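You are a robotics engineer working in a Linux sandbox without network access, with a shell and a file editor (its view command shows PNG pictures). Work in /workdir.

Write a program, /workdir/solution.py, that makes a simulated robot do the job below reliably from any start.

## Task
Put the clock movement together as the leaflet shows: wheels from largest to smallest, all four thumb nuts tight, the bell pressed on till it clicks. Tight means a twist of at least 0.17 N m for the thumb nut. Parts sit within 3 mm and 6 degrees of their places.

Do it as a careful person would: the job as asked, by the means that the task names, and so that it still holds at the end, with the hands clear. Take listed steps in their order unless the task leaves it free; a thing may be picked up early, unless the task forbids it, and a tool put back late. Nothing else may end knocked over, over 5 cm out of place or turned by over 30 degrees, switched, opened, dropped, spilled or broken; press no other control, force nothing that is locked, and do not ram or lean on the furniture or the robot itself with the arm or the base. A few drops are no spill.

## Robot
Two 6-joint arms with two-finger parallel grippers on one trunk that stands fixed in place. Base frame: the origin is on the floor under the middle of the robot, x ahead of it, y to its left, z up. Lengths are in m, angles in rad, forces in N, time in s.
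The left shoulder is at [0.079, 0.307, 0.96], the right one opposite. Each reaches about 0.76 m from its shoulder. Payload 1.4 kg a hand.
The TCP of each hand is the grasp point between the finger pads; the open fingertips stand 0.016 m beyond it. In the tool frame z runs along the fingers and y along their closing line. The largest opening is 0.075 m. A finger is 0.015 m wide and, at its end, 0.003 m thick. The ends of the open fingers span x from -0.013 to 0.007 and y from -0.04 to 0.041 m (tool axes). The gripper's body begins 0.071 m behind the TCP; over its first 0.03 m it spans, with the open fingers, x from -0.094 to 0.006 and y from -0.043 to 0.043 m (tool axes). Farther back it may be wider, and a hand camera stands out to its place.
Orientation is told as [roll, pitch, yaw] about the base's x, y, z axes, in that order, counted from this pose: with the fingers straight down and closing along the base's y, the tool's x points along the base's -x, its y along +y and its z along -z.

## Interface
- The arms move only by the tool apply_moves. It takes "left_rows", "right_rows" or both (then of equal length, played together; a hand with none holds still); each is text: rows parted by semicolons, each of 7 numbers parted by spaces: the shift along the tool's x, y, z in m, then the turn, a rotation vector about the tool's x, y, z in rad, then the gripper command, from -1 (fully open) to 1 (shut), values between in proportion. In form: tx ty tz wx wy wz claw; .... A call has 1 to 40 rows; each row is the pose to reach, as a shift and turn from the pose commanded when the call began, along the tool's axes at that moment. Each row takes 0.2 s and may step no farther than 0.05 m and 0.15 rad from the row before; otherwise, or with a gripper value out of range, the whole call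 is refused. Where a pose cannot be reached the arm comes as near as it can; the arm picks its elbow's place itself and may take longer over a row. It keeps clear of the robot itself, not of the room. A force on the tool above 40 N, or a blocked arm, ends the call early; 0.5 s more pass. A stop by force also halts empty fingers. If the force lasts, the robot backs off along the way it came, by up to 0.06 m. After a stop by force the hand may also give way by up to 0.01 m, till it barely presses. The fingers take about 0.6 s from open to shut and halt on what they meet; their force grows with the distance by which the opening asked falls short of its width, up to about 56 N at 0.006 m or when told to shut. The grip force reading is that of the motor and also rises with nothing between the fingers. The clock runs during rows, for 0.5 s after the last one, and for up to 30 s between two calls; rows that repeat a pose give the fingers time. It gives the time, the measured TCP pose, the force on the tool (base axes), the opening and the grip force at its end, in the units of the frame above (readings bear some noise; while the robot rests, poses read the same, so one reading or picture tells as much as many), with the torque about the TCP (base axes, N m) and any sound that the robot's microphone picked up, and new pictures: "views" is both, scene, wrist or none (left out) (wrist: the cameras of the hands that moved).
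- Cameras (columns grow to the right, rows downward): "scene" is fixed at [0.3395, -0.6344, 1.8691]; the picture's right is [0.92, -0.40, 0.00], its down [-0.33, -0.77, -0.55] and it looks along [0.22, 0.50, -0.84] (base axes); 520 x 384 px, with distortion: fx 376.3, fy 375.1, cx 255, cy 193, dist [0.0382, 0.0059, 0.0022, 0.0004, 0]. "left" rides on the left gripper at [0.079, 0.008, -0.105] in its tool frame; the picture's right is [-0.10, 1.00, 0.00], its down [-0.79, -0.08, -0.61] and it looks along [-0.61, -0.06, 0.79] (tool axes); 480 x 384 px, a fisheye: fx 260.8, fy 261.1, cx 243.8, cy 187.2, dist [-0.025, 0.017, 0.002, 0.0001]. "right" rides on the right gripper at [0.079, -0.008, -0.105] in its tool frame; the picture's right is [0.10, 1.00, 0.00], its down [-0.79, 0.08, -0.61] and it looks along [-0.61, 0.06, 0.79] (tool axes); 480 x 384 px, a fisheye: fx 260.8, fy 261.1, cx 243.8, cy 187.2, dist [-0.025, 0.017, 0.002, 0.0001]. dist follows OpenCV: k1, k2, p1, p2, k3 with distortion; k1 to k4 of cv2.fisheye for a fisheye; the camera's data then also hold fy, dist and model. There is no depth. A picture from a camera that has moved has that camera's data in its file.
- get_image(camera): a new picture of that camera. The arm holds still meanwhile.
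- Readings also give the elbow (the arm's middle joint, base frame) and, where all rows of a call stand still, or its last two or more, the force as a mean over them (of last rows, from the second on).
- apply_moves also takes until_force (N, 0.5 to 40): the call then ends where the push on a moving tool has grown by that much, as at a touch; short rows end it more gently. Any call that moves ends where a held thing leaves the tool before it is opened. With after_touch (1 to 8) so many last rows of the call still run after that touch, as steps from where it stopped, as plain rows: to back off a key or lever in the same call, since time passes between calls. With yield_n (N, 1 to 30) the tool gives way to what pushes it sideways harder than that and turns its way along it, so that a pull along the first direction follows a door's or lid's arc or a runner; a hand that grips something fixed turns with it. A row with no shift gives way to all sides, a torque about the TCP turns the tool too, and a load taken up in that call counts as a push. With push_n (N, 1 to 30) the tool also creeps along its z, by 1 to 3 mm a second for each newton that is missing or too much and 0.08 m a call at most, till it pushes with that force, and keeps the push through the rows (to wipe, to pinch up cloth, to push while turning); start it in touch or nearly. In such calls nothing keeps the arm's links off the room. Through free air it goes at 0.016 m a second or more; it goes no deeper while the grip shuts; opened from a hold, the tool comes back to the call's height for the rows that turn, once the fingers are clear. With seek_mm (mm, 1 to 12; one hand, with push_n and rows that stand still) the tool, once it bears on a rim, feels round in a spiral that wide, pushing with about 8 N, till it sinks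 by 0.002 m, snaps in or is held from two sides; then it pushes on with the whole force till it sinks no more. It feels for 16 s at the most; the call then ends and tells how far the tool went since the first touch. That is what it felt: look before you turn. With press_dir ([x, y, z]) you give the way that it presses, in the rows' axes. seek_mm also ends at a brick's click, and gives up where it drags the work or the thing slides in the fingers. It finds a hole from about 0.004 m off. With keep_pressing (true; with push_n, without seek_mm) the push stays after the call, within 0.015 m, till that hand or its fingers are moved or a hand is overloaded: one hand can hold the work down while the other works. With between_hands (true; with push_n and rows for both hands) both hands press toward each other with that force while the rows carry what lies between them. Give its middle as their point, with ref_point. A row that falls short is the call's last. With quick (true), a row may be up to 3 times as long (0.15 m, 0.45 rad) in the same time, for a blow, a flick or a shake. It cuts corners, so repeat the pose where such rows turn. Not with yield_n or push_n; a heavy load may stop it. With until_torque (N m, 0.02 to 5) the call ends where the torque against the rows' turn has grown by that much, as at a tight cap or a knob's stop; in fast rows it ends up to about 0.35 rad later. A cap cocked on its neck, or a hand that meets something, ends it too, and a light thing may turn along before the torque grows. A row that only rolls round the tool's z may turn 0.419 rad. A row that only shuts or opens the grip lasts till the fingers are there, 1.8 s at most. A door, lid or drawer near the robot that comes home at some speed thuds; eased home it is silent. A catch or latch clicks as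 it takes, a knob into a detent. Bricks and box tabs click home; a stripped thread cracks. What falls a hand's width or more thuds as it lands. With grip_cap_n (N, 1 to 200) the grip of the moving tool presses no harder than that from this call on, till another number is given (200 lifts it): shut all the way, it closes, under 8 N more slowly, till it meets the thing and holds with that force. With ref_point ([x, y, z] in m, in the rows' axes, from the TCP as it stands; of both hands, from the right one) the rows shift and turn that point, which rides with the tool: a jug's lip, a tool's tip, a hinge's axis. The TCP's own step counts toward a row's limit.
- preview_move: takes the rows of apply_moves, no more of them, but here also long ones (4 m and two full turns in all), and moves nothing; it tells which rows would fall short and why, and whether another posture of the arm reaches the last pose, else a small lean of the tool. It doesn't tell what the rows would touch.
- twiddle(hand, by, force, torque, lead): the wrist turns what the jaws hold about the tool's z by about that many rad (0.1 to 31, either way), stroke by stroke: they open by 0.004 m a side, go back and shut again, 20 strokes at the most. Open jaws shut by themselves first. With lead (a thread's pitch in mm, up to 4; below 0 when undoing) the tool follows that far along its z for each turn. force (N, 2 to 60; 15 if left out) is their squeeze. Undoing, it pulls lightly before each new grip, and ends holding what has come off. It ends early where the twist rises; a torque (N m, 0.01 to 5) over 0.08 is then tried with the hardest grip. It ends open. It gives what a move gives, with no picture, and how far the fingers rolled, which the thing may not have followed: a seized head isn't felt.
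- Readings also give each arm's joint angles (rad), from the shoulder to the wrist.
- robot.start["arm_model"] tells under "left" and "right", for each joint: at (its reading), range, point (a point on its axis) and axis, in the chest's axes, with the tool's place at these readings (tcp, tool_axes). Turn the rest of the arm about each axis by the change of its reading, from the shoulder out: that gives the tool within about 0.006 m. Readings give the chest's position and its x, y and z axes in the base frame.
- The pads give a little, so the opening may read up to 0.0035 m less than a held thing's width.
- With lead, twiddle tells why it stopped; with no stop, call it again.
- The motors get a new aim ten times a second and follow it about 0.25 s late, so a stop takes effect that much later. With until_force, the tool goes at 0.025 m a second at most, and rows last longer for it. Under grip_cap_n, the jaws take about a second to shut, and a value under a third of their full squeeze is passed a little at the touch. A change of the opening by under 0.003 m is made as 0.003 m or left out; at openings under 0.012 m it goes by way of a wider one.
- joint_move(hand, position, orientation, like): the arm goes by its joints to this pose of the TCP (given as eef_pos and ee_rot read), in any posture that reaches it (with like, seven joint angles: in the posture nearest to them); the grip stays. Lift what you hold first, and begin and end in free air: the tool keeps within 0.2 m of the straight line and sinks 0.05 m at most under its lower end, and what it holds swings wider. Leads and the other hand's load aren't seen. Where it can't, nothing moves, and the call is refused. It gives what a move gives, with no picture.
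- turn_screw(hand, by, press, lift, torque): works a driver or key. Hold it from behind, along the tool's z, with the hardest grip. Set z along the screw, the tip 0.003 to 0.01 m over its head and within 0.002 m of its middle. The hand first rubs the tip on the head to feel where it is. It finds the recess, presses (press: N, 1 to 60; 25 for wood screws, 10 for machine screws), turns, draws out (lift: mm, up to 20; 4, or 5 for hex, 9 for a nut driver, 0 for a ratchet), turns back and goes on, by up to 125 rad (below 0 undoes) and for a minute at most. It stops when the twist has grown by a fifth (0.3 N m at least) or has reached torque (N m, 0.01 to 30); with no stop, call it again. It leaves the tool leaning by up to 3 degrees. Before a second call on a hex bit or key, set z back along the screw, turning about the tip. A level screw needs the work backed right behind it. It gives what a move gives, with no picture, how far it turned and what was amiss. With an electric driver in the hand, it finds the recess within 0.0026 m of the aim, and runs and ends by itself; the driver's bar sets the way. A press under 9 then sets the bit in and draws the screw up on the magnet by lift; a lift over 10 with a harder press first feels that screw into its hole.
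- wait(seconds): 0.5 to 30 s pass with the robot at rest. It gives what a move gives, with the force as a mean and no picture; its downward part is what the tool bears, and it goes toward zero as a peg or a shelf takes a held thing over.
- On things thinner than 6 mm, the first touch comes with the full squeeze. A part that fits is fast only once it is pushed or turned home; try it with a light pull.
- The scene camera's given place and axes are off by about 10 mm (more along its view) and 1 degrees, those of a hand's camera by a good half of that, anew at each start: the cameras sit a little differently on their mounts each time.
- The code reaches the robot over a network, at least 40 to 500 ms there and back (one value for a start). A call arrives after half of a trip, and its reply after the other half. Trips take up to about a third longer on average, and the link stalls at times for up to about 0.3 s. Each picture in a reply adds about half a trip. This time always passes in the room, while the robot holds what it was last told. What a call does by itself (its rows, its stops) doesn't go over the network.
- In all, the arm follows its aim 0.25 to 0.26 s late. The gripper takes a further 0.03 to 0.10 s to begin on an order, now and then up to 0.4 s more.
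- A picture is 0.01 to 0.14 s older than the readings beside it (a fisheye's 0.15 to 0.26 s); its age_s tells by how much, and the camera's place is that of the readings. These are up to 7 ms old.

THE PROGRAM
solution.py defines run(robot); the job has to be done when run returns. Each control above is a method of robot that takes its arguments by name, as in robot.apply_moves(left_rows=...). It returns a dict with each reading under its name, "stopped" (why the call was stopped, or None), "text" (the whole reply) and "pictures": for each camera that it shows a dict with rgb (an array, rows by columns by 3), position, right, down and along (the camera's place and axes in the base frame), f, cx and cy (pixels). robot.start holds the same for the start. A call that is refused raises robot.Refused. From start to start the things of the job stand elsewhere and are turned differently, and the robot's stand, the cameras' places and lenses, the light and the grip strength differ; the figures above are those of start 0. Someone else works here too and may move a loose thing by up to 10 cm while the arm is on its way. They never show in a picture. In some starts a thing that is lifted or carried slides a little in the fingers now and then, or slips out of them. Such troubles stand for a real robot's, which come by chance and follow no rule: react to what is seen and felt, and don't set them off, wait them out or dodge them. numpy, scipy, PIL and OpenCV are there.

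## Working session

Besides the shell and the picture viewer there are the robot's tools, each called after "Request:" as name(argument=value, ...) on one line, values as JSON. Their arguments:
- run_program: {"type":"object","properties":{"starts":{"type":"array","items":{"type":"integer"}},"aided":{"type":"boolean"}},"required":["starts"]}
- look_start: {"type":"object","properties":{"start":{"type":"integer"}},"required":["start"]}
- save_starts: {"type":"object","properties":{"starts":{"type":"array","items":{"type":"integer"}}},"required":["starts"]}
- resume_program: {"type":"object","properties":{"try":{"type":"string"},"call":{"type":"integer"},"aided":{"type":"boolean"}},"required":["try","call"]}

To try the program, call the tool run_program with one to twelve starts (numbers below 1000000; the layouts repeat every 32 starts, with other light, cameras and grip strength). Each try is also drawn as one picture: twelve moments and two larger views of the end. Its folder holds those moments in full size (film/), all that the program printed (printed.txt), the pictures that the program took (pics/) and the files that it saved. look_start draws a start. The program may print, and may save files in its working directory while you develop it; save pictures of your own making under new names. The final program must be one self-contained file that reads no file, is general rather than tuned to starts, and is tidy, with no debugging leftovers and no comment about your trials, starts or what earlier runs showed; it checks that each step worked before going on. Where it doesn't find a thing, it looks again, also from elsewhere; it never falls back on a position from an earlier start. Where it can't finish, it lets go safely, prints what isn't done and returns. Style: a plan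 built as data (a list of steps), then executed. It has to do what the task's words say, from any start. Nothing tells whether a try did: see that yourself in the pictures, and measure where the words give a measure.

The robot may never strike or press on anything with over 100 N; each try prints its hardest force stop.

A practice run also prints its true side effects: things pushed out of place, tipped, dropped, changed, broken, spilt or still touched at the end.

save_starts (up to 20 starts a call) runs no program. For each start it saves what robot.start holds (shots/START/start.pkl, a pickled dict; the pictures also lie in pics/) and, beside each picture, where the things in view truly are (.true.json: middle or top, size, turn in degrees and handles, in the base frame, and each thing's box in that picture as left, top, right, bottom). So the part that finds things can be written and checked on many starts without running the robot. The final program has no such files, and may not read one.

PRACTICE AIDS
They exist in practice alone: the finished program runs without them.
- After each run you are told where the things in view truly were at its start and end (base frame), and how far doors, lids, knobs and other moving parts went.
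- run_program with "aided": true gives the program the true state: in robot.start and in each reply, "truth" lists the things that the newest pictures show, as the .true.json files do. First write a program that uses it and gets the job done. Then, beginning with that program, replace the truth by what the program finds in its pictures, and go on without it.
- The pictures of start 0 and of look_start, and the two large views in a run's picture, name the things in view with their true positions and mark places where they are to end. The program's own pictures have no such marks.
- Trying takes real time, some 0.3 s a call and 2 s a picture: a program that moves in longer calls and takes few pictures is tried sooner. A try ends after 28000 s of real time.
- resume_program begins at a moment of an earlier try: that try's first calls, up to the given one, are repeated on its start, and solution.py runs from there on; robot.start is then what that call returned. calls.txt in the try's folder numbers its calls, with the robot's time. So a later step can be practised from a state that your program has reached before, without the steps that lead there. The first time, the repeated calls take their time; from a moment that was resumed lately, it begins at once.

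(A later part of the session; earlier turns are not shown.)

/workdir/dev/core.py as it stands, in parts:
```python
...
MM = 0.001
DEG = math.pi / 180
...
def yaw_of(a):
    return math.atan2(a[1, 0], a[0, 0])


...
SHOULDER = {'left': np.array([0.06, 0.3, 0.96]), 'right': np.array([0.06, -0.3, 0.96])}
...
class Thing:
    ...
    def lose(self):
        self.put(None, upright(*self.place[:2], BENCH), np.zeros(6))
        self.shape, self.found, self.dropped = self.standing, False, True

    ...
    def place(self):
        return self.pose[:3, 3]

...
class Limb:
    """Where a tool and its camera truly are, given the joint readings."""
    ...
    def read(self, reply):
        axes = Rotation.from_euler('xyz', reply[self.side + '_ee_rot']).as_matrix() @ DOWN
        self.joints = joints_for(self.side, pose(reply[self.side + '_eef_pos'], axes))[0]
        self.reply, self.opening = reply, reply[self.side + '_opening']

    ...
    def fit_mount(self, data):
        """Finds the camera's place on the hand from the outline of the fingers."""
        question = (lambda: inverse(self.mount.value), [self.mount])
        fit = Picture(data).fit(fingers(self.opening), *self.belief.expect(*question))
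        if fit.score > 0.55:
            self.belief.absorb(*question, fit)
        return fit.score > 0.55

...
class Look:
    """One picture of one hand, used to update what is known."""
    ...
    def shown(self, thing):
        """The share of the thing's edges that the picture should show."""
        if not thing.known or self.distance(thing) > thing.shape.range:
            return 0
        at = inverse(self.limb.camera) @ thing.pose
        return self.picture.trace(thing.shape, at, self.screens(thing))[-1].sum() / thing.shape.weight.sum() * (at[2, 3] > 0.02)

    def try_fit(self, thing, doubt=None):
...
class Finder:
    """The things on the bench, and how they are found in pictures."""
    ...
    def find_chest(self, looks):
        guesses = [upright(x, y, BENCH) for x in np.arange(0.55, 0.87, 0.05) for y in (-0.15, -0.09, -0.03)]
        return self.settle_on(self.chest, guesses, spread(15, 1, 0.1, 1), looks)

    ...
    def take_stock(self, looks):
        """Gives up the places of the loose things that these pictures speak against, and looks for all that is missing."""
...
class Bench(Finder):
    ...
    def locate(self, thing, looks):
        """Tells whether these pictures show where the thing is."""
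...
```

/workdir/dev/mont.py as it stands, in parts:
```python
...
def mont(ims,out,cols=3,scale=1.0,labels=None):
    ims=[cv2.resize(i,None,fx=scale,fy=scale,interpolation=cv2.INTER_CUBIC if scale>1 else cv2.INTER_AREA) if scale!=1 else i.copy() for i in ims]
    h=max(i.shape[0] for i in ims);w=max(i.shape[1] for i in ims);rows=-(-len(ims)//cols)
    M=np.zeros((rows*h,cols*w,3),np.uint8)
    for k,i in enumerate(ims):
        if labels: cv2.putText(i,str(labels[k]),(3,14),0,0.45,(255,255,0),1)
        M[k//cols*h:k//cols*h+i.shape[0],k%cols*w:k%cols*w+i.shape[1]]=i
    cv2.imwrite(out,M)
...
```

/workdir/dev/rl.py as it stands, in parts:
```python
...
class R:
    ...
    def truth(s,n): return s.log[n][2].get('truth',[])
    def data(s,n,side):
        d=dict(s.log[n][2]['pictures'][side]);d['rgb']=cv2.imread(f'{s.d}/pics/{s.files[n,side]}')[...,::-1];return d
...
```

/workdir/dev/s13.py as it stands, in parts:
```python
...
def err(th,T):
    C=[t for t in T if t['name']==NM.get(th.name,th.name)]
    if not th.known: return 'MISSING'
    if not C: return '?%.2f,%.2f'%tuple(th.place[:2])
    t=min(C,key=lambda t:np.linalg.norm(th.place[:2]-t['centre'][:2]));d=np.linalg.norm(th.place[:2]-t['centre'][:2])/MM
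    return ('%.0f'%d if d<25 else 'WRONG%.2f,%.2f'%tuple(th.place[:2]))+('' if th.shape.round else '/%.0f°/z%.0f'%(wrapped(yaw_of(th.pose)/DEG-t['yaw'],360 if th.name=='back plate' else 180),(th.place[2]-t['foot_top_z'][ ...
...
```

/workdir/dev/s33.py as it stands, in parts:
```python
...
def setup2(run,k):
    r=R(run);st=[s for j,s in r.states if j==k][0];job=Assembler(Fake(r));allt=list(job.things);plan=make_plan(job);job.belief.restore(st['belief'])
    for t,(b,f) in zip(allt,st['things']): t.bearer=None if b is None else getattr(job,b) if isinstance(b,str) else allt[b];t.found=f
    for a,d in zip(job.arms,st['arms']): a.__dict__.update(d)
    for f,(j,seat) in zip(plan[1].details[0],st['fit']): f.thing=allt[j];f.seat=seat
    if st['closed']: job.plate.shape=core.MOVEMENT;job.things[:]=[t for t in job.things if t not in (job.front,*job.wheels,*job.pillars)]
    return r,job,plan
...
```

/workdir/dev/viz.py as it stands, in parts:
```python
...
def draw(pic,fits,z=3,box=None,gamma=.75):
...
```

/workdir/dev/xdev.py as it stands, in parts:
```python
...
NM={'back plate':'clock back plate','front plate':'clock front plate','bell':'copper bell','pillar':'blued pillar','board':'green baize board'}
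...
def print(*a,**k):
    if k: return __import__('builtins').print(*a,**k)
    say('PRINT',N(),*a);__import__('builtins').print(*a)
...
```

```bash
cd /workdir; cat src/78_assemble.py; cat dev/xdev.py; cat dev/mk.sh dev/build.sh dev/rl.py dev/s33.py dev/s13.py dev/ed.py; ls runs | tail -30
```

```text
# ---------------------------------------------------------------- the steps of the job

PITCH = 1.0 * MM
MOST_TURNS = 9
TIGHT = 0.27
HARDEST_PRESS = 34


def longest_run(flags):
    """The first and the last index of the longest run of true flags."""
    runs = [[k for k, _ in run] for flag, run in groupby(enumerate(flags), lambda pair: pair[1]) if flag]
    run = max(runs, key=len, default=[0])
    return run[0], run[-1]


class Assembler(Slider):
    def far_ones_first(self, *groups):
        """Gives the first fittings of each group the far studs, to which parts on the near ones would bar the way, and the far parts."""
        def far(place):
            return -min(arm.distance_to(place) for arm in self.arms)

        for group in groups:
            things = sorted((fitting.thing for fitting in group), key=lambda thing: far(thing.place))
            seats = sorted((fitting.seat for fitting in group), key=lambda seat: -(self.plate.pose @ seat)[0, 3])
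            for fitting, thing, seat in zip(group, things, seats):
                fitting.thing, fitting.seat = thing, seat

    def seated(self, fitting):
        off = self.off_seat(fitting)
        return fitting.thing.fast or fitting.thing.bearer is self.plate and np.linalg.norm(off[:2]) < 5 * MM and off[2] < 4.5 * MM

    def mount(self, fitting):
        """Puts a thing over its pin and lets it down on its seat."""
        thing = fitting.thing
        if self.seated(fitting):
            return
        self.stand_up(thing)
        thing.pins[self.plate] = fitting.seat
        arm, heading = self.fetch(fitting)
        arm.sounds.clear()
        self.put_over(arm, fitting, heading)
        self.lower(arm, fitting, heading)
        self.hand_over(arm, fitting.seat)
        self.withdraw(arm, thing.width + WIDER_TO_LEAVE)
        if not self.look(arm, thing, thing.doubt(1, 5, 1, 1)).saw(thing) and thing.shape is NUT:
            self.watch(arm, thing, 2)
        if not self.seated(fitting):
            raise Trouble(f'the {thing.name} does not sit on its seat')

    def close_movement(self, fitting):
        """Mounts the front plate. From then on the plates and all between them are looked for as one thing."""
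        self.mount(fitting)
        self.plate.shape = MOVEMENT
        self.things[:] = [thing for thing in self.things if thing not in (self.front, *self.wheels, *self.pillars)]

    def turning_stance(self, nut):
        """The tilt and the headings between which a hand can turn the nut, clockwise from take to give."""
        found = []
        for arm in self.arms:
            headings = arm.heading_to(nut.place) + TURNS[2:-2]
            for tilt in TILTS:
                first, last = longest_run([self.awkwardness(arm, nut, nut.place, heading, tilt, WIDER_TO_LEAVE, 0.02) < math.inf
                                           for heading in headings])
                if last > first + 1:
                    found.append(Stance(tilt_cost(tilt) + 60 / (last - first), arm, tilt, headings[last], headings[first]))
        if not found:
            raise Trouble('no hand can turn the thumb nut')
        return cheapest(found)

    @staticmethod
    def round_nut(stance, nut, heading, up=0.0):
        return pinching(nut.place + UP * (nut.pinch + up), heading, stance.tilt)

    def arc(self, stance, nut, first, last, up=0.0):
        headings = np.linspace(first, last, int(abs(last - first) / 0.11) + 2)[1:]
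        return stance.arm.through([self.round_nut(stance, nut, heading, up) for heading in headings])

    def take_nut(self, stance, nut, heading=None):
        """Grips the nut for a stroke: from above, or swinging back with open fingers from this heading."""
        arm = stance.arm
        if heading is None:
            arm.set_opening(nut.width + 0.014)
            self.straddle(arm, nut, UP * nut.pinch, stance.take, stance.tilt, (0.018,))
        else:
            arm.set_opening(nut.width + 0.012)
            back = [arm.aim] * 4 + self.arc(stance, nut, heading, stance.take, 0.002)[:-1] + [arm.aim_at(self.round_nut(stance, nut, stance.take))]
            self.centre(arm, nut, UP * nut.pinch, stance.take, stance.tilt, back)
        arm.shut()
        if abs(arm.opening + 0.0025 - nut.width) > 0.003:
            raise Trouble('the fingers did not close on the thumb nut as they should')

    def follow_nut(self, nut, angle):
        """Lowers the nut in the mind by what a turn should have done."""
        fall = min(angle / (2 * math.pi) * PITCH, max(0, nut.local.value[2, 3] - FRONT_TOP * MM))
        nut.local.value, nut.screwed = shifted(nut.local.value, -UP * fall), nut.screwed + angle
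        self.belief.loosen(nut.local, nut.doubt(0.05, 0.2, 0.01, 0))
        self.belief.loosen(self.plate.local, spread(0.2, 0, 0, 0.1))

    def leave_nut(self, arm, nut):
        arm.open(nut.width + 0.012)
        arm.lift(0.035)
        arm.sync()

    def run_down(self, stance, nut, most, idle):
        """Turns in quick strokes till the twist rises; notes the twist of the idle ones, and gives the angle turned."""
        arm, turned, heading = stance.arm, 0, None
        while turned < most:
            self.take_nut(stance, nut, heading)
            start = arm.heading
            free = arm.send(self.arc(stance, nut, stance.take, stance.give), until_torque=0.15)
            turned += wrapped(start - arm.heading)
            self.follow_nut(nut, wrapped(start - arm.heading))
            if not free:
                break
            idle.append(arm.twist)
            heading = stance.give
        self.leave_nut(arm, nut)
        return turned

    def tighten(self, stance, nut, idle):
        """Turns in small steps. The nut is tight when a fresh grip comes up to the twist again with next to no turn."""
        arm, heading, firm = stance.arm, None, False
        for _ in range(6):
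            self.take_nut(stance, nut, heading)
            start, twists = arm.heading, [0]
            for heading in np.arange(stance.take, stance.give, -0.05)[1:]:
                if not arm.send(arm.through([self.round_nut(stance, nut, heading)]) * 2):
                    break
                twists.append(arm.twist - idle)
                if min(twists[-2:]) > TIGHT - 0.04 and twists[-1] > TIGHT or np.median(twists[-9:]) < 0.04 < start - arm.heading - 0.5:
                    break
            turned = wrapped(start - arm.heading)
            self.follow_nut(nut, turned)
            was_firm, firm = firm, max(twists[-2:]) > TIGHT - 0.04
            if was_firm and firm and turned < 0.35:
                self.leave_nut(arm, nut)
                return True
            if np.median(twists[-9:]) < 0.04 and not firm:
                break
            if not arm.synced:
                self.leave_nut(arm, nut)
                heading = None
        self.leave_nut(arm, nut)
        return False

    def screw_down(self, fitting):
        nut = fitting.thing
        self.mount(fitting)
        stance, left, idle = self.turning_stance(nut), MOST_TURNS * 2 * math.pi, []
        self.study(stance.arm)
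        while left > 0:
            left -= self.run_down(stance, nut, left, idle) + 1
            if self.tighten(stance, nut, float(np.clip(np.median(idle), 0, 0.2)) if idle else 0.08):
                self.watch(stance.arm, nut, 2)
                if nut.screwed < 8 * math.pi and nut.local.value[2, 3] > (FRONT_TOP + 2.5) * MM:
                    raise Trouble('the thumb nut jams above the front plate')
                return
        raise Trouble('the thumb nut does not get tight')

    def press_home(self, fitting):
        """Presses the bell down by its knob, harder and harder, till it clicks."""
        def clicked():
            return any(word in sound for arm in self.arms for sound in arm.sounds for word in ('snap', 'click'))

        bell = fitting.thing
        self.mount(fitting)
        if clicked():
            return
        stance = cheapest(self.stance(arm, bell, bell.pose, bell.pose, 0.01) for arm in self.arms)
        if stance.arm is None:
            raise Trouble('no hand can press the bell')
        arm = stance.arm
        arm.set_opening(bell.width + WIDER_TO_TAKE)
        self.straddle(arm, bell, UP * bell.pinch, stance.take, stance.tilt, (0.02,))
        arm.shut()
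        rest = arm.joints + arm.sag
        for force in range(4, HARDEST_PRESS + 1, 2):
            aims = arm.sweep(arm.aim, rest + arm.bias(-UP * force), 0.01)
            if not arm.send(aims + aims[-1:]) or clicked():
                break
        self.withdraw(arm, bell.width + WIDER_TO_TAKE)
        if not clicked():
            raise Trouble('the bell has not clicked')

    def recover(self):
        """After trouble: frees the hands, takes them up, and looks for what was dropped or missed."""
        for arm in self.arms:
            if arm.held and arm.opening < arm.held.width / 2:
                self.missed.append(arm.held)
                arm.held.lose()
                arm.held = None
            if not arm.parked:
                arm.aim, arm.sag = (arm.aim, np.zeros(6)) if arm.synced else (arm.joints, np.zeros(6))
                arm.send(arm.sweep(arm.aim, arm.joints, 0.01))
                if not arm.held:
                    arm.set_opening(max(arm.opening + 0.006 * (arm.claw > 0.9), 0.02))
                    arm.send([arm.aim] * 3)
                arm.send(arm.line(arm.raised(arm.pose, TRAVEL), 0.01))
                arm.sync()
        while self.missed:
            self.look_for(self.missed[-1])
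            self.missed.pop()

    def stand_clear(self):
        for arm in self.arms:
            if arm.held:
                self.put_away(arm)
            if not arm.parked:
                self.park(arm)


import pickle,time,traceback
np.set_printoptions(precision=1,suppress=True,linewidth=220)
LOGF=open('log.txt','w');G={}
def say(*a): print(*a,file=LOGF,flush=True)
NM={'back plate':'clock back plate','front plate':'clock front plate','bell':'copper bell','pillar':'blued pillar','board':'green baize board'}
class Log:
    def __init__(s,robot):
        s.r=robot;s.start=robot.start;s.Refused=robot.Refused;s.log=[('start',{},s.slim(robot.start))];s.T=robot.start.get('truth',[]);s.looks=[];s.states=[];s.t=0;s.P=None
    def slim(s,o):
        o=dict(o);o.pop('text',None)
        if o.get('pictures'): o['pictures']={k:{a:b for a,b in v.items() if a!='rgb'} for k,v in o['pictures'].items()}
        return o
    def __getattr__(s,n):
        f=getattr(s.r,n)
        def g(**k):
            out=f(**k);s.log.append((n,k,s.slim(out)));s.t=out.get('time',s.t)
            if out.get('pictures'): s.T=out.get('truth',[])
            for t in s.T:
                if t['name']=='clock back plate': s.P=t
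            if out.get('stopped') or out.get('heard'): say('  !!',len(s.log)-1,n,out.get('stopped'),out.get('heard'))
            return out
        return g
    def save(s): pickle.dump(s.log,open('log.pkl','wb'));pickle.dump((s.looks,s.states),open('looks.pkl','wb'))
def N(): return len(G['r'].log)-1
def true(th):
    L=[t for t in G['r'].T if t['name']==NM.get(th.name,th.name) and 'centre' in t]
    return min(L,key=lambda t:np.linalg.norm(th.place+UP*.01-t['centre'])) if L else None
def tr(th):
    t=true(th);P=G['r'].P
    if not t or not P or 'foot_top_z' not in t: return ''
    rel=spin(-UP*P['yaw']*DEG)@(np.array([*t['centre'][:2],t['foot_top_z'][0]])-[*P['centre'][:2],BENCH])/MM
    return 'true %s tilt %s yaw %s est %s'%(rel.round(),t['tilt'],t['yaw'],carried(inverse(G['job'].plate.pose),th.place)/MM)
def short(t): return (t.name[0]+t.name.split()[-1][0]+t.name[6:7]).strip()
def hook(cls,name,before=None,after=None):
    raw=cls.__dict__[name];f=raw.__func__ if isinstance(raw,staticmethod) else raw
    def g(*a,**k):
        if before: before(*a,**k)
        out=f(*a,**k)
        if after: after(out,*a,**k)
        return out
    setattr(cls,name,staticmethod(g) if isinstance(raw,staticmethod) else g)
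def S(s): return '%s t%.0f take%.0f give%.0f c%.1f'%(s.arm.side,s.tilt/DEG,s.take/DEG,s.give/DEG,s.cost)
def looked(lk,job,arm,*a,**k):
    say('    look',N(),arm.side[0],' '.join('%s:%.0f%s'%(short(t),f.score*100,'' if f.good else '-') for t,f in lk.fits.items()),'play',step_between(np.eye(4),arm.play.value)[:3]/MM,tr(arm.held) if arm.held else '')
    G['r'].looks.append(dict(n=N(),side=arm.side,mount=arm.mount.value,opening=arm.opening,camera=arm.camera,tool=arm.pose,held=job.things.index(arm.held) if arm.held else None,offsets=arm.offsets.value,closed=job.plate.shape is MOVEMENT,
        things=[(t.name,t.pose,t.known,(lk.fits[t].score,lk.fits[t].pose) if t in lk.fits else None) for t in job.things]))
hook(Handler,'look',after=looked)
hook(Handler,'pick',lambda j,th,s:say('  PICK',N(),th.name,S(s),th.place/MM),lambda o,j,th,s:say('  picked',N(),'open %.1f'%(s.arm.opening/MM),'pinch',carried(th.local.value,UP*th.pinch)/MM,tr(th)))
hook(Handler,'centre',after=lambda o,j,arm,th,spot,*a:say('   centre',N(),(arm.pinch-carried(th.pose,spot))/MM))
hook(Handler,'take_aim',after=lambda o,j,arm,goal,h:say('   aim',N(),j.miss(arm,arm.joints,goal())/MM))
hook(Handler,'sink',after=lambda o,j,arm,level,depth:say('   SINK',N(),'%.1f'%((arm.held.place[2]-level)/MM),'F',arm.force))
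hook(Handler,'put_over',after=lambda o,j,arm,f,h:say('  over',N(),j.off_seat(f)/MM,'seat',f.seat[:3,3]/MM,tr(f.thing)))
hook(Handler,'lower',after=lambda o,j,arm,f,h:say('  lowered',N(),j.off_seat(f)/MM,'F',arm.force,'open %.1f'%(arm.opening/MM),tr(f.thing)))
hook(Handler,'set_down',lambda j,arm,g,h:say('  SETDOWN',N(),g[:3,3]/MM))
hook(Assembler,'mount',after=lambda o,j,f:say('  MOUNTED',N(),j.off_seat(f)/MM,tr(f.thing)))
hook(Assembler,'run_down',lambda j,s,*a:say('  RUN',N(),S(s)),lambda o,j,s,nut,most,idle:say('  ran',N(),'%.2f turns'%(o/6.283),'idle',(np.array(idle)*100).round(),tr(nut)))
hook(Assembler,'follow_nut',lambda j,nut,a:say('   stroke',N(),'%.0f'%(a/DEG),'twists',(np.array(G.pop('tw',[]))*100).round(),'open',[round(x.opening/MM,1) for x in j.arms if not x.parked],tr(nut)))
hook(Assembler,'tighten',after=lambda o,j,s,nut,idle:say('  TIGHT' if o else '  loose',N(),'idle %.2f'%idle,tr(nut),G['r'].P and (G['r'].P['centre'],G['r'].P['yaw'])))
hook(Slider,'plan_slide',after=lambda o,j,f,p:say('  slideplan',N(),np.array(p),'%.0f'%j.debug[0],''.join(str(x[0]) for x in j.debug[1]),j.plate_state()[0]/[MM,MM,DEG],G['r'].P and (G['r'].P['centre'],G['r'].P['yaw'])))
hook(Slider,'pull',after=lambda o,j,s,stud,spots:say('  pulled',N(),o,S(s),(s.arm.pinch-spots[-1])/MM,'F',s.arm.force,G['r'].P and G['r'].P['tilt']))
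hook(Bench,'look_for',lambda j,th:say('  LOOKFOR',N(),th.name))
hook(Finder,'take_stock',after=lambda o,j,looks:say('  stock',N(),' '.join('%s%s'%(short(t),(t.place[:2]/MM).round().astype(int) if t.known else '?') for t in j.things if t.bearer is None)))
_tw=Arm.twist.fget
def _twist(a): v=_tw(a);G.setdefault('tw',[]).append(v);return v
Arm.twist=property(_twist)
_bias=Arm.bias
def _b(a,f): say('   press',N(),'%.0f'%-f[2],a.force,a.pinch/MM);return _bias(a,f)
Arm.bias=_b
def print(*a,**k):
    if k: return __import__('builtins').print(*a,**k)
    say('PRINT',N(),*a);__import__('builtins').print(*a)
ARM=('claw','parked','synced','aim','sag','sag_gain','studied','joints','opening')
def snapshot(job,plan):
    allt=G['all'];ix=lambda b:None if b is None else b.side if isinstance(b,Arm) else allt.index(b)
    return dict(n=N(),belief=job.belief.state(),things=[(ix(t.bearer),t.found) for t in allt],closed=job.plate.shape is MOVEMENT,arms=[{k:getattr(a,k) for k in ARM} for a in job.arms],fit=[(allt.index(f.thing),f.seat) for f in plan[1].details[0]])
def restore(job,plan,st):
    allt=G['all'];job.belief.restore(st['belief'])
    for t,(b,f) in zip(allt,st['things']): t.bearer=None if b is None else getattr(job,b) if isinstance(b,str) else allt[b];t.found=f
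    for a,d in zip(job.arms,st['arms']): a.__dict__.update(d)
    for f,(k,seat) in zip(plan[1].details[0],st['fit']): f.thing=allt[k];f.seat=seat
    if st['closed']: job.plate.shape=MOVEMENT;job.things[:]=[t for t in job.things if t not in (job.front,*job.wheels,*job.pillars)]
RESUME=None;SKIP=lambda step:False
_mp,_att,_run=make_plan,attempt,run
def make_plan(job):
    G['job']=job;G['all']=list(job.things);G['plan']=plan=_mp(job)
    if RESUME: restore(job,plan,RESUME[1]);return [s for s in plan[RESUME[0]:] if not SKIP(s)]
    return [s for s in plan if not SKIP(s)]
def attempt(job,step,*a):
    k=[id(s) for s in G['plan']].index(id(step));say('STEP',k,N(),'t%.0f'%G['r'].t,'real%.0f'%(time.time()-G['t0']),step.words);G['r'].states.append((k,snapshot(job,G['plan'])));out=_att(job,step,*a);G['r'].save();return out
def run(robot):
    G['r']=r=Log(robot);G['t0']=time.time()
    if RESUME:
        for h in SHOULDER:
            if h not in r.start.get('pictures',{}): r.start.setdefault('pictures',{})[h]=r.get_image(camera=h)['pictures'][h]
    try: _run(r)
    except Exception: say('CRASH',traceback.format_exc());raise
    finally: r.save();say('END',N(),'t%.0f'%r.t,'real%.0f'%(time.time()-G['t0']))
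#!/bin/bash
cd /workdir/dev; ./build.sh; cat core.py xdev.py "$@" > ../solution.py; cd ../tmp; python -m py_compile ../solution.py
#!/bin/bash
cd /workdir/src; cat [0-9]*.py > ../dev/core.py
"""helpers to replay looks of a full run"""
import pickle,json,cv2,numpy as np
from core import *
from viz import draw
from mont import mont
np.set_printoptions(precision=1,suppress=True,linewidth=200)
NM={'back plate':'clock back plate','front plate':'clock front plate','bell':'copper bell','pillar':'blued pillar','board':'green baize board'}
SH={'chest':CHEST,'board':TRAY,'plate rest':REST,'back plate':BACK_PLATE,'front plate':FRONT_PLATE,'spring barrel':WHEELS[0],'large wheel':WHEELS[1],'middle wheel':WHEELS[2],'small wheel':WHEELS[3],'pillar':PILLAR,'thumb nut':NUT,'bell':BELL}
class R:
    def __init__(s,name):
        s.d='/workdir/runs/'+name;s.log=pickle.load(open(s.d+'/log.pkl','rb'));L,s.states=pickle.load(open(s.d+'/looks.pkl','rb'));s.looks={l['n']:l for l in L}
        import os;fs=sorted((f for f in os.listdir(s.d+'/pics') if f.endswith('.png') and 'scene' not in f and not f.startswith('000')),key=lambda f:(int(f.split('_')[0]),f))
        want=[(i,side) for i,c in enumerate(s.log) if i for side in sorted(c[2].get('pictures') or []) if side!='scene'];s.files=dict(zip(want,fs));assert all(k[1] in v for k,v in s.files.items()),'order'
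    def truth(s,n): return s.log[n][2].get('truth',[])
    def data(s,n,side):
        d=dict(s.log[n][2]['pictures'][side]);d['rgb']=cv2.imread(f'{s.d}/pics/{s.files[n,side]}')[...,::-1];return d
    def pic(s,n):
        l=s.looks[n];P=Picture(s.data(n,l['side']));tc=inverse(l['mount'])
        for side in (1,-1):
            for part in FINGER_PARTS: P.cover(carried(tc,(part*MM+[0,l['opening']/2,0])*[1,side,1]))
        P.blind[295:]=1;return P
    def shape(s,n,k):
        l=s.looks[n];nm=l['things'][k][0];return MOVEMENT if nm=='back plate' and l['closed'] else SH[nm]
    def screens(s,n,k):
        l=s.looks[n];C=l['camera'];p=l['things'][k][1][:3,3];far=np.linalg.norm(p-C[:3,3])
        return [(s.shape(n,j),inverse(C)@t[1]) for j,t in enumerate(l['things']) if j!=k and t[2] and np.linalg.norm(t[1][:3,3]-C[:3,3])<far+.1 and np.linalg.norm(t[1][:3,3]-p)<.25]
    def fit(s,n,k,sig=(1,1,1,1),P=None,shape=None):
        l=s.looks[n];P=P or s.pic(n);sh=shape or s.shape(n,k);sg=spread(*sig[:3],.01 if sh.round else sig[3])
        return P.fit(sh,inverse(l['camera'])@l['things'][k][1],np.diag(sg**2),s.screens(n,k))
from rp import *
def state(run,k,which=0):
    r=R(run);st=[s for j,s in r.states if j==k][which];job=setup(r,st);allt=None
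    return r,st,job
def setup2(run,k):
    r=R(run);st=[s for j,s in r.states if j==k][0];job=Assembler(Fake(r));allt=list(job.things);plan=make_plan(job);job.belief.restore(st['belief'])
    for t,(b,f) in zip(allt,st['things']): t.bearer=None if b is None else getattr(job,b) if isinstance(b,str) else allt[b];t.found=f
    for a,d in zip(job.arms,st['arms']): a.__dict__.update(d)
    for f,(j,seat) in zip(plan[1].details[0],st['fit']): f.thing=allt[j];f.seat=seat
    if st['closed']: job.plate.shape=core.MOVEMENT;job.things[:]=[t for t in job.things if t not in (job.front,*job.wheels,*job.pillars)]
    return r,job,plan
def why(job,arm,th,place,wider,rise):
    for tilt in np.arange(8,57,6)*DEG:
        s=''
        for turn in np.arange(-40,41,20)*DEG:
            tool=pinching(place+UP*th.pinch,arm.heading_to(place)+turn,tilt);rm=min(arm.room(tool),arm.room(shifted(tool,UP*rise)))
            pts=job.arm_points(arm,tool,th.width+wider);G={'bench':pts[:,2].min()-BENCH+.003}
            for t in job.things:
                if t.known and t is not th:
                    near=pts[pts[:,2]<BENCH+.13] if t is not job.chest else pts
                    G[t.name]=min(G.get(t.name,9),t.shape.distance(carried(inverse(t.pose),near)).min()-.006*(t is job.chest))
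            m=min(G,key=G.get);s+='  %5.2f %3.0f%-6s'%(rm,G[m]/MM,m[:6])
        if ' 0.' in s or '-0.0' in s: print('   t%2.0f'%(tilt/DEG),s)
if __name__=='__main__':
  for run,k in (('020_start124',12),('020_start106',12),('020_start105',15)):
    r,job,plan=setup2(run,k);f=plan[k].details[0];th=f.thing;goal=job.plate.pose@f.seat
    print(run,th.place/MM,'goal',goal[:3,3]/MM,'chest',job.chest.place/MM,'offs',job.right.offsets.value/DEG,'d %.0f'%(job.right.distance_to(th.place)/MM))
    why(job,job.right,th,th.place,.02,.036)
    for a in job.arms: print('  goal',a.side,'%.0f'%(a.distance_to(goal[:3,3])/MM),[int(t/DEG+.5) for t in TILTS if job.giving(a,th,goal,f.top,t)[0]<math.inf])
    print('  free',len(job.free_poses(th)),job.relay(th,goal,f.top,f.care)[0])
import pickle,sys,time,glob
from core import *
from lay import layout
np.set_printoptions(precision=1,suppress=True,linewidth=200)
NM={'back plate':'clock back plate','front plate':'clock front plate','bell':'copper bell','pillar':'blued pillar','board':'green baize board'}
def replay(run,upto=99):
    L=pickle.load(open(f'../runs/{run}/log.pkl','rb'));W=Finder();st=L[0][2];limbs={h:Limb(W.belief,h,st) for h in SHOULDER};looks=[];ok=''
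    for n,k,o in L[1:upto]:
        if n=='get_image' and len(ok)<2: ok+=str(limbs[k['camera']].fit_mount(o['pictures'][k['camera']]))[0]
        elif n=='apply_moves' and o.get('pictures'):
            A=limbs[list(o['pictures'])[0]];A.read(o);looks.append(Look(A,W.things))
    return W,looks,ok
def truth(k):
    T=layout(k%32);P=[t for t in T if t['name']=='blued pillar'];c=np.mean([p['centre'] for p in P],0);tp=upright(c[0],c[1],BENCH,P[0]['yaw']*DEG)@pose((.001,.0376,0))
    return [t for t in T if t['name']!='green baize board']+[dict(name='green baize board',centre=tp[:3,3],yaw=P[0]['yaw'],foot_top_z=[BENCH])]
def err(th,T):
    C=[t for t in T if t['name']==NM.get(th.name,th.name)]
    if not th.known: return 'MISSING'
    if not C: return '?%.2f,%.2f'%tuple(th.place[:2])
    t=min(C,key=lambda t:np.linalg.norm(th.place[:2]-t['centre'][:2]));d=np.linalg.norm(th.place[:2]-t['centre'][:2])/MM
    return ('%.0f'%d if d<25 else 'WRONG%.2f,%.2f'%tuple(th.place[:2]))+('' if th.shape.round else '/%.0f°/z%.0f'%(wrapped(yaw_of(th.pose)/DEG-t['yaw'],360 if th.name=='back plate' else 180),(th.place[2]-t['foot_top_z'][0])/MM))
ev=Finder.evidence;EV={}
def evidence(s,th,looks,most=3):
    e=ev(s,th,looks,most);EV.setdefault(th,[]).append((e,th.place.copy()));return e
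Finder.evidence=evidence
if __name__=='__main__':
  for run in sys.argv[1:]:
    t0=time.time();k=int(run.split('start')[1]);W,looks,s=replay(run,22);T=truth(k);EV.clear()
    W.find_chest(looks[:2]);W.take_stock(looks[:14])
    for th in [W.chest,W.tray,W.front,W.plate,W.rest,W.bell]+W.nuts:
        E=EV.get(th,[(0,th.place)]);same=[e for e,p in E if np.linalg.norm(p-th.place)<.02];other=[e for e,p in E if min([np.linalg.norm(p[:2]-t['centre'][:2]) for t in T if t['name']==NM.get(th.name,th.name)]+[np.linalg.norm(p-th.place)])>.03]
        s+=' %s %s [%.0f|%.0f]'%(th.name[:5].replace('thumb','n'),err(th,T) if th is not W.chest else '%.3f'%th.place[0],100*max(same+[-1]),100*max(other+[-1]))
    print(k,s,'pegs',' '.join(err(t,T) for t in W.wheels+W.pillars),'t%.0f'%(time.time()-t0),flush=True)
def sub(f,a,b,n=1):
    p='/workdir/src/'+f;s=open(p).read();assert s.count(a)>=1,(f,a);assert n==0 or s.count(a)==n,(f,a,s.count(a));open(p,'w').write(s.replace(a,b))
017_start15
017_start19
017_start2
017_start20
017_start26
017_start29
017_start3
017_start6
017_start7
018_start32
018_start34
018_start35
018_start42
018_start51
018_start52
019_start65
019_start84
019_start87
020_start101
020_start104
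020_start105
020_start106
020_start114
020_start116
020_start119
020_start123
020_start124
020_start125
020_start96
020_start99
```

```bash
cd /workdir/dev; cat rp.py viz.py mont.py; ./build.sh; for r in 125 114 116; do echo == $r; grep -n "PRINT\|LOOKFOR\|stock\|!!" ../runs/020_start$r/log.txt | cut -c1-220 | head -14; done
```

```text
"""replay the looks of a step through the present filter; compare held thing with the truth"""
from rl import *
import core,sys
class Fake:
    Refused=Exception
    def __init__(s,r):
        s.start=dict(r.log[0][2]);s.start['pictures']={k:dict(v) for k,v in s.start['pictures'].items()}
def setup(r,st):
    job=Assembler(Fake(r));allt=list(job.things);job.belief.restore(st['belief'])
    for t,(b,f) in zip(allt,st['things']): t.bearer=None if b is None else getattr(job,b) if isinstance(b,str) else allt[b];t.found=f
    for a,d in zip(job.arms,st['arms']): a.__dict__.update(d)
    if st['closed']: job.plate.shape=core.MOVEMENT;job.things[:]=[t for t in job.things if t not in (job.front,*job.wheels,*job.pillars)]
    return job
def feed(r,job,n):
    l=r.looks[n];arm=getattr(job,l['side']);m=n
    while 'time' not in r.log[m][2] or l['side']+'_eef_pos' not in r.log[m][2]: m-=1
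    o=dict(r.log[m][2]);o['pictures']={l['side']:r.data(n,l['side'])};arm.read(o);return arm
def rel(r,n,job,th):
    T=r.truth(n);P=[t for t in T if t['name']=='clock back plate'];L=[t for t in T if t['name']==NM.get(th.name,th.name)]
    if not P or not L: return None
    t=min(L,key=lambda t:np.linalg.norm(th.place+UP*.01-t['centre']));P=P[0]
    h={'thumb nut':.007,'pillar':.021,'bell':.014}.get(th.name,.02);mid=carried(th.pose,UP*h)
    PP=job.plate.pose;true=spin(-UP*P['yaw']*DEG)@(np.array(t['centre'])-[*P['centre'][:2],BENCH])
    return mid-carried(PP,true),t['tilt']
def episodes(r,steps):
    ends=[s['n'] for k,s in r.states[1:]]+[10**6]
    for (k,st),end in zip(r.states,ends):
        if k in steps: yield k,st,[n for n in r.looks if st['n']<n<=end]
def replay(r,k,st,ns,most=4):
    job=setup(r,st);out=[];held=0
    first=[n for n in ns if r.looks[n]['held'] is not None][0];th=job.things[r.looks[first]['held']]
    for n in ns:
        arm=feed(r,job,n)
        if r.looks[n]['held'] is None:
            if held: break
            job.look(arm,th,th.doubt(3,.2,.1,1.5))
        else:
            if not held: job.take_over(arm,th);arm.held=th
            held+=1
            lk=job.look(arm,anew=True) if held<3 else job.look(arm,job.plate,job.plate.doubt(3,.2,.1,1.5))
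            e=rel(r,n,job,th)
            if held>3 and e is not None and lk.saw(job.plate):
                u=unit(th.place-arm.camera[:3,3]);v=unit(np.cross(UP,u));out.append([e[0]@u/MM,e[0]@v/MM,e[0]@np.cross(u,v)/MM,e[1]-math.acos(min(1,th.pose[2,2]))/DEG,lk.fits[th].score*100,math.acos(-u[2])/DEG])
                if len(out)>=most: break
    return np.mean(out,0) if out else None
def report(names,steps=(12,13,14,15)):
    A=[]
    for nm in names:
        r=R(nm)
        for k,st,ns in episodes(r,steps):
            e=replay(r,k,st,ns)
            if e is not None: A.append(e)
    A=np.array(A);print('range',A[:,0],'rms',np.sqrt((A[:,:3]**2).mean(0)));return A
if __name__=='__main__':
    print(report(sys.argv[1:]))
import cv2,numpy as np
from mont import mont
def draw(pic,fits,z=3,box=None,gamma=.75):
    a=pic.rgb[...,::-1];a=(255*(a/max(150,np.percentile(a,99.5))).clip(0,1)**gamma).astype(np.uint8)
    im=cv2.resize(a,None,fx=z,fy=z,interpolation=cv2.INTER_CUBIC);U=[]
    for f in fits:
        d=f.detail
        for uv,w,g in zip(d['pixels'],d['weight'],d['agrees']):
            if w>0:
                p=((uv+.5)*z-.5)*8;cv2.circle(im,(int(p[0]),int(p[1])),7 if z<3 else 9,(0,255,0) if g>.4 else (255,0,255),-1,cv2.LINE_AA,3);U.append(uv)
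    if box is None: return im
    if len(box)==2:
        c=((np.min(U,0)+np.max(U,0))/2).astype(int) if U else np.array([240,100]);x=int(np.clip(c[0]-box[0]//2,0,480-box[0]));y=int(np.clip(c[1]-box[1]//2,0,384-box[1]));box=(x,y,x+box[0],y+box[1])
    return im[int(box[1]*z):int(box[3]*z),int(box[0]*z):int(box[2]*z)]
import sys,cv2,numpy as np
def mont(ims,out,cols=3,scale=1.0,labels=None):
    ims=[cv2.resize(i,None,fx=scale,fy=scale,interpolation=cv2.INTER_CUBIC if scale>1 else cv2.INTER_AREA) if scale!=1 else i.copy() for i in ims]
    h=max(i.shape[0] for i in ims);w=max(i.shape[1] for i in ims);rows=-(-len(ims)//cols)
    M=np.zeros((rows*h,cols*w,3),np.uint8)
    for k,i in enumerate(ims):
        if labels: cv2.putText(i,str(labels[k]),(3,14),0,0.45,(255,255,0),1)
        M[k//cols*h:k//cols*h+i.shape[0],k%cols*w:k%cols*w+i.shape[1]]=i
    cv2.imwrite(out,M)
if __name__=='__main__':
    fs=sys.argv[3:];mont([cv2.imread(f) for f in fs],'/workdir/tmp/m.png',int(sys.argv[1]),float(sys.argv[2]),[f.split('/')[-1] for f in fs])
== 125
2:  stock 20 cc[676 -70] bb[426 176] prr[ 421 -130] bpl[600 119] fpp[ 424 -146] tnn[ 381 -352] tnn[ 385 -252] tnn[ 428 -326] tnn[ 495 -295] bb[ 526 -132]
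351:  !! 483 apply_moves stopped in row 8 (right hand): the held thing left the tool; the commanded pose is now the measured one None
352:PRINT 483 Trouble with "screw thumb nut 1 tight": the right arm was stopped (stopped in row 8 (right hand): the held thing left the tool; the commanded pose is now the measured one)
353:  LOOKFOR 487 thumb nut
354:  stock 490 cc[678 -70] bb[427 175] prr[ 423 -131] bpl[568 151] tnn[ 382 -353] tnn[ 387 -254] tnn[ 430 -327] tnn[461 -34] bb[ 529 -134]
367:PRINT 506 Trouble with "screw thumb nut 1 tight": the fingers did not close on the thumb nut as they should
385:  !! 530 apply_moves stopped in row 7 (left hand): the held thing left the tool; the commanded pose is now the measured one thud
386:PRINT 530 Trouble with "screw thumb nut 1 tight": the left arm was stopped (stopped in row 7 (left hand): the held thing left the tool; the commanded pose is now the measured one)
387:  LOOKFOR 534 thumb nut
388:  stock 537 cc[678 -71] bb[427 175] prr[ 430 -162] bpl[568 152] tnn[ 383 -353] tnn[ 387 -254] tnn[ 431 -327] tnn[433  31] bb[ 529 -133]
403:PRINT 556 Trouble with "screw thumb nut 1 tight": the fingers did not get round the thumb nut
434:  !! 611 apply_moves stopped in row 7 (left hand): the arm was blocked; the commanded pose is now the measured one None
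435:PRINT 611 Trouble with "screw thumb nut 1 tight": the left arm was stopped (stopped in row 7 (left hand): the arm was blocked; the commanded pose is now the measured one)
488:  !! 730 apply_moves stopped in row 7 (left hand): the arm was blocked; the commanded pose is now the measured one None
== 114
2:  stock 20 cc[642 -22] bb[428 300] prr[ 376 -145] bpl[533  30] fpp[ 432 -180] tnn[ 413 -389] tnn[400 -50] tnn[ 547 -178] tnn[ 594 -147] bb[ 494 -359]
67:PRINT 98 Trouble with "put the spring barrel on its pin": the spring barrel is stuck on its pin
418:  !! 636 apply_moves stopped in row 21 (left hand): the torque grew by the amount asked; the commanded pose is now the measured one None
530:  !! 776 apply_moves stopped in row 20 (left hand): the torque grew by the amount asked; the commanded pose is now the measured one None
631:  !! 900 apply_moves stopped in row 3 (left hand): the torque grew by the amount asked; the commanded pose is now the measured one None
727:  !! 1035 apply_moves stopped in row 23 (left hand): the torque grew by the amount asked; the commanded pose is now the measured one None
750:  !! 1067 apply_moves stopped in row 4 (right hand): the held thing left the tool; the commanded pose is now the measured one None
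751:PRINT 1067 Trouble with "press the bell on": the right arm was stopped (stopped in row 4 (right hand): the held thing left the tool; the commanded pose is now the measured one)
752:  LOOKFOR 1071 bell
753:  stock 1074 cc[640 -25] bb[427 301] prr[ 381 -152] bpl[389  73] bb?
754:  stock 1088 cc[641 -25] bb[427 301] prr[ 379 -149] bpl[388  74] bb?
755:  stock 1102 cc[642 -26] bb[427 302] prr[ 378 -149] bpl[388  74] bb?
756:  stock 1116 cc[642 -27] bb[427 302] prr[ 378 -149] bpl[388  74] bb?
757:PRINT 1116 Trouble with "press the bell on": not found: bell
== 116
2:  stock 20 cc[723 -99] bb[511 212] prr[ 488 -213] bpl[629 -21] fpp[ 489 -213] tnn[ 527 -337] tnn[ 452 -422] tnn[ 620 -421] tnn[ 648 -213] bb[ 669 -155]
218:  !! 259 apply_moves stopped in row 5 (left hand): the held thing left the tool; the commanded pose is now the measured one None
219:PRINT 259 Trouble with "put pillar 3 on its stud": the left arm was stopped (stopped in row 5 (left hand): the held thing left the tool; the commanded pose is now the measured one)
220:  LOOKFOR 263 pillar
221:  stock 266 cc[724 -97] bb[511 214] prr[ 511 -199] bpl[465   8] fpp[ 489 -214] pp? tnn[ 528 -337] tnn[ 453 -422] tnn[ 621 -421] tnn[ 648 -213] bb[ 670 -154]
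222:  stock 279 cc[724 -98] bb[510 213] prr[ 511 -199] bpl[464   8] fpp[ 489 -213] pp? tnn[ 528 -337] tnn[ 452 -423] tnn[ 621 -421] tnn[ 648 -214] bb[ 670 -155]
223:  stock 293 cc[724 -98] bb[509 213] prr[ 511 -199] bpl[464   8] fpp[ 488 -213] pp? tnn[ 527 -337] tnn[ 452 -422] tnn[ 620 -421] tnn[ 647 -214] bb[ 670 -155]
224:  stock 307 cc[723 -99] bb[508 213] prr[ 511 -199] bpl[463   7] fpp[ 488 -214] pp? tnn[ 527 -337] tnn[ 452 -422] tnn[ 620 -421] tnn[ 647 -214] bb[ 669 -155]
225:PRINT 307 Trouble with "put pillar 3 on its stud": not found: pillar
226:  LOOKFOR 311 pillar
227:  stock 315 cc[723 -99] bb[508 213] prr[ 511 -199] bpl[463   7] fpp[ 488 -213] pp? tnn[ 527 -337] tnn[ 452 -422] tnn[ 620 -421] tnn[ 647 -214] bb[ 669 -155]
228:  stock 328 cc[723 -99] bb[508 213] prr[ 511 -199] bpl[463   7] fpp[ 488 -214] pp? tnn[ 527 -337] tnn[ 452 -422] tnn[ 619 -421] tnn[ 647 -214] bb[ 669 -155]
229:  stock 342 cc[723 -99] bb[508 213] prr[ 510 -199] bpl[463   7] fpp[ 488 -214] pp? tnn[ 527 -337] tnn[ 452 -422] tnn[ 619 -421] tnn[ 646 -214] bb[ 669 -155]
230:  stock 356 cc[722 -99] bb[507 212] prr[ 510 -199] bpl[462   7] fpp[ 488 -214] pp? tnn[ 526 -337] tnn[ 451 -422] tnn[ 619 -421] tnn[ 646 -215] bb[ 668 -156]
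```

```bash
cd /workdir/dev; cat > s50.py <<'E'
"""survey replay on runs with pics/"""
import sys,time
from rl import *
from s13 import truth,err
import s13
Finder.evidence=s13.ev
def replay(r,upto=21):
    W=Finder();st=r.log[0][2];limbs={h:Limb(W.belief,h,st) for h in SHOULDER};looks=[];ok=''
    for i,(n,k,o) in enumerate(r.log[:upto]):
        if n=='get_image' and len(ok)<2: ok+=str(limbs[k['camera']].fit_mount(r.data(i,k['camera'])))[0]
        elif n=='apply_moves' and o.get('pictures'):
            side=list(o['pictures'])[0];o=dict(o);o['pictures']={side:r.data(i,side)};A=limbs[side];A.read(o);looks.append(Look(A,W.things))
    return W,looks,ok
if __name__=='__main__':
  for run in sys.argv[1:]:
    t0=time.time();k=int(run.split('start')[1]);r=R(run);W,looks,s=replay(r,r.states[1][1]['n']+1);T=truth(k)
    W.find_chest(looks[:2]);W.take_stock(looks)
    for th in [W.tray,W.front,W.plate,W.rest,W.bell]+W.nuts: s+=' %s %s'%(th.name[:5].replace('thumb','n'),err(th,T))
    print(k,len(looks),s,'pegs',' '.join(err(t,T) for t in W.wheels+W.pillars),'t%.0f'%(time.time()-t0),flush=True)
E
cat par.sh; ./par.sh s50.py 020_start124 020_start105 020_start106 020_start96 020_start99 020_start101 020_start104 020_start114 020_start116 020_start119 020_start123 020_start125
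```

```text
#!/bin/bash
# par.sh script args... : splits args over two processes
export OMP_NUM_THREADS=1 OPENBLAS_NUM_THREADS=1; s=$1; shift; a=();b=();i=0
for x in "$@"; do if ((i++%2)); then b+=($x); else a+=($x); fi; done
python $s "${a[@]}" > ../tmp/a.txt 2>&1 & python $s "${b[@]}" > ../tmp/b.txt 2>&1; wait; cat ../tmp/a.txt ../tmp/b.txt
124 14 TT board 5/1°/z1 front 6/1°/z0 back  6/1°/z-1 plate ?0.50,-0.14 bell 7 n 6 n 7 n 6 n 7 pegs 5 6 4 4 5 5 5 4 t50
106 14 TT board 3/0°/z0 front 5/0°/z4 back  4/1°/z-1 plate 3/0°/z1 bell 2 n 3 n 3 n 3 n 6 pegs 3 3 3 3 4 4 4 4 t50
99 14 TT board 8/-1°/z-0 front 10/0°/z-0 back  9/-1°/z-0 plate ?0.48,-0.11 bell 9 n 10 n 10 n 9 n 10 pegs 6 6 8 8 6 7 7 7 t53
104 14 TT board WRONG0.49,0.28/1°/z1 front 15/2°/z0 back  20/2°/z-0 plate 15/2°/z0 bell 13 n 13 n 15 n 18 n 22 pegs WRONG0.52,0.31 WRONG0.52,0.38 WRONG0.52,0.23 24 WRONG0.45,0.36 WRONG0.45,0.31 WRONG0.46,0.25 24 t55
116 14 TT board 16/-1°/z0 front 22/-2°/z1 back  22/-2°/z-1 plate ?0.49,-0.21 bell 24 n 24 n WRONG0.45,-0.42 n WRONG0.62,-0.42 n 24 pegs 16 16 17 18 14 15 14 16 t50
123 14 TT board 5/0°/z1 front 4/0°/z-0 back  4/-0°/z-1 plate 17/-0°/z0 bell 2 n 3 n 3 n 2 n 3 pegs 5 6 5 4 6 5 5 5 t53
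105 14 TT board 8/-2°/z-0 front 14/-1°/z0 back  13/-1°/z-1 plate ?0.45,-0.14 bell 18 n 16 n 17 n 17 n 17 pegs 8 6 8 9 6 7 7 8 t50
96 14 TT board 8/-1°/z0 front 9/-0°/z-2 back  10/0°/z0 plate 12/-1°/z0 bell 15 n 13 n 10 n 15 n 11 pegs 8 7 9 9 8 9 9 8 t50
101 14 TT board 19/-1°/z-0 front 21/-0°/z0 back  23/-1°/z-0 plate 21/-4°/z0 bell 23 n 20 n 23 n 22 n 24 pegs 18 17 18 20 17 19 19 19 t53
114 14 TT board 2/1°/z-1 front 11/1°/z1 back  6/1°/z-1 plate ?0.38,-0.15 bell 13 n 13 n 6 n 11 n 11 pegs 3 4 3 3 2 2 2 2 t55
119 14 TT board 8/0°/z0 front 9/1°/z-2 back  6/0°/z-1 plate 7/0°/z1 bell 10 n 7 n 6 n 8 n 8 pegs 8 8 7 7 8 8 8 7 t54
125 14 TT board 16/0°/z1 front 10/1°/z-1 back  16/1°/z-1 plate 12/1°/z1 bell 14 n 11 n 9 n 10 n 11 pegs 16 17 15 14 17 16 15 15 t52
```

```bash
cd /workdir/dev; grep -n "^STEP" ../runs/020_start125/log.txt | tail -8;grep -n "^STEP" ../runs/020_start114/log.txt | tail -3; grep -n "^STEP" ../runs/020_start116/log.txt | tail -3; cat > s51.py <<'E'
"""find fallen parts in saved pictures"""
import sys,time
from s33 import *
def looks_of(r,job,a,b):
    L=[]
    for i in range(a,b+1):
        n,k,o=r.log[i]
        if n=='apply_moves' and o.get('pictures'):
            side=list(o['pictures'])[0];o=dict(o);o['pictures']={side:r.data(i,side)};A=getattr(job,side);A.read(o);L.append(Look(A,job.things))
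    return L
def go(run,k,a,b,name=None):
    r,job,plan=setup2(run,k);th=plan[k].details[0].thing
    th.pins[job.plate]=plan[k].details[0].seat
    th.lose();L=looks_of(r,job,a,b);t0=time.time()
    ev=Finder.evidence;E=[]
    def e2(s,t,looks,most=3,trial=False):
        v=ev(s,t,looks,most,trial)
        if t is th and not trial: E.append((v,t.place/MM,getattr(t.shape,'tilt',None),yaw_of(t.pose)))
        return v
    Finder.evidence=e2
    ok=job.locate(th,L);Finder.evidence=ev
    print(run,len(L),ok,th.name,th.place/MM,'tilt',getattr(th.shape,'tilt',0)/DEG,'yaw',yaw_of(th.pose)/DEG,'t%.0f'%(time.time()-t0))
    for v,p,t,y in sorted(E,key=lambda e:-e[0])[:8]: print('   %.2f'%v,p,None if t is None else round(t/DEG),round(y/DEG))
    for i in range(a,b+1):
        for t in r.truth(i):
            if t['name']==NM.get(th.name,th.name) and np.linalg.norm(np.array(t['centre'][:2])-th.place[:2])<.1: print('  true',i,t['centre'],t['tilt'],t['yaw'])
    ims=[]
    for lk in L:
        with lk:
            if lk.shown(th)>.2:
                f=lk.try_fit(th);ims.append(draw(lk.picture,[f],4,(100,80)))
    if ims: mont(ims[:6],'../tmp/f_%s.png'%(name or run),3)
    return r,job,th,L
if __name__=='__main__':
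    C={'125':('020_start125',12,488,490),'125b':('020_start125',12,535,537,'125b'),'114':('020_start114',16,1072,1074),'116':('020_start116',9,264,266)}
    for a in sys.argv[1:]: go(*C[a])
E
./par.sh s51.py 125 114 116 125b
```

```text
184:STEP 6 240 t612 real1090 put the small wheel on its pin
208:STEP 7 269 t677 real1191 put pillar 1 on its stud
232:STEP 8 298 t742 real1290 put pillar 2 on its stud
256:STEP 9 336 t828 real1415 put pillar 3 on its stud
278:STEP 10 363 t884 real1509 put pillar 4 on its stud
300:STEP 11 389 t939 real1599 put the front plate on
337:STEP 12 470 t1092 real1815 screw thumb nut 1 tight
490:STEP 17 730 t1664 real2592 take the hands clear
649:STEP 15 942 t2592 real4790 screw thumb nut 4 tight
740:STEP 16 1058 t3002 real5698 press the bell on
782:STEP 17 1312 t3840 real6533 take the hands clear
188:STEP 8 228 t530 real1082 put pillar 2 on its stud
210:STEP 9 253 t582 real1169 put pillar 3 on its stud
250:STEP 17 503 t1341 real1955 take the hands clear
020_start125 3 True thumb nut [460.8 -32.6 760.1] tilt 180.0 yaw 0.9043017509607673 t8
   0.59 [460.8 -32.6 760.1] 180 1
   0.51 [460.5 -90.7 760.2] 90 -85
   0.51 [462.8 -90.9 759.5] 90 -86
   0.45 [ 469.  -163.4  759.6] 90 97
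   0.45 [ 469.3 -161.   759.3] 90 -83
   0.44 [415.4 -96.8 759.7] 90 -85
   0.42 [430.4 -95.5 760.4] 90 95
   0.37 [ 384.2 -172.5  760.2] 90 96
  true 488 [0.47, -0.038, 0.767] 180 -173.0
  true 489 [0.47, -0.038, 0.767] 180 -173.0
  true 490 [0.47, -0.038, 0.767] 180 -173.0
020_start116 3 True pillar [467.5 193.2 768. ] tilt 0.0 yaw -99.49065974791708 t1
   0.96 [467.5 193.2 768. ] None -99
   0.00 [408.5 -35.  791.8] None -176
  true 264 [0.478, 0.261, 0.789] 0 -98.0
  true 264 [0.471, 0.206, 0.789] 0 -85.0
  true 265 [0.478, 0.261, 0.789] 0 -98.0
  true 265 [0.471, 0.206, 0.789] 0 -85.0
  true 266 [0.478, 0.261, 0.789] 0 -98.0
  true 266 [0.471, 0.206, 0.789] 0 -85.0
020_start114 3 True bell [ 431.6 -346.9  758. ] tilt 125.00000000000001 yaw -122.79851881862217 t15
   0.44 [ 431.6 -346.9  758. ] 125 -123
   0.43 [ 430.8 -347.6  758.1] 125 -123
   0.41 [ 430.3 -346.4  758. ] 125 -123
   0.40 [ 430.7 -347.6  758.1] 125 -125
   0.27 [ 387.1 -148.7  760.5] 125 -90
   0.22 [ 387.3 -147.9  760.2] 125 -88
   0.07 [ 381.1 -201.   759.7] 125 -89
   0.00 [389.   72.8 844.8] None -140
  true 1072 [0.427, -0.34, 0.772] 125 25.0
  true 1073 [0.427, -0.34, 0.772] 125 25.0
  true 1074 [0.427, -0.34, 0.772] 125 25.0
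020_start125 3 True thumb nut [433.6  32.7 760.6] tilt 180.0 yaw 4.800743820310832 t9
   0.68 [433.6  32.7 760.6] 180 5
   0.23 [ 423.7 -114.1  760.4] 90 -174
   0.22 [ 429.1 -143.   759.6] 90 -171
   0.21 [ 421.4 -116.3  760.6] 90 -177
   0.20 [ 426.5 -117.2  760.5] 90 -172
   0.14 [432.8  31.4 759.9] 90 93
   0.02 [432.6  34.2 760.3] 90 69
   0.00 [ 416.7 -150.   760. ] 90 0
```

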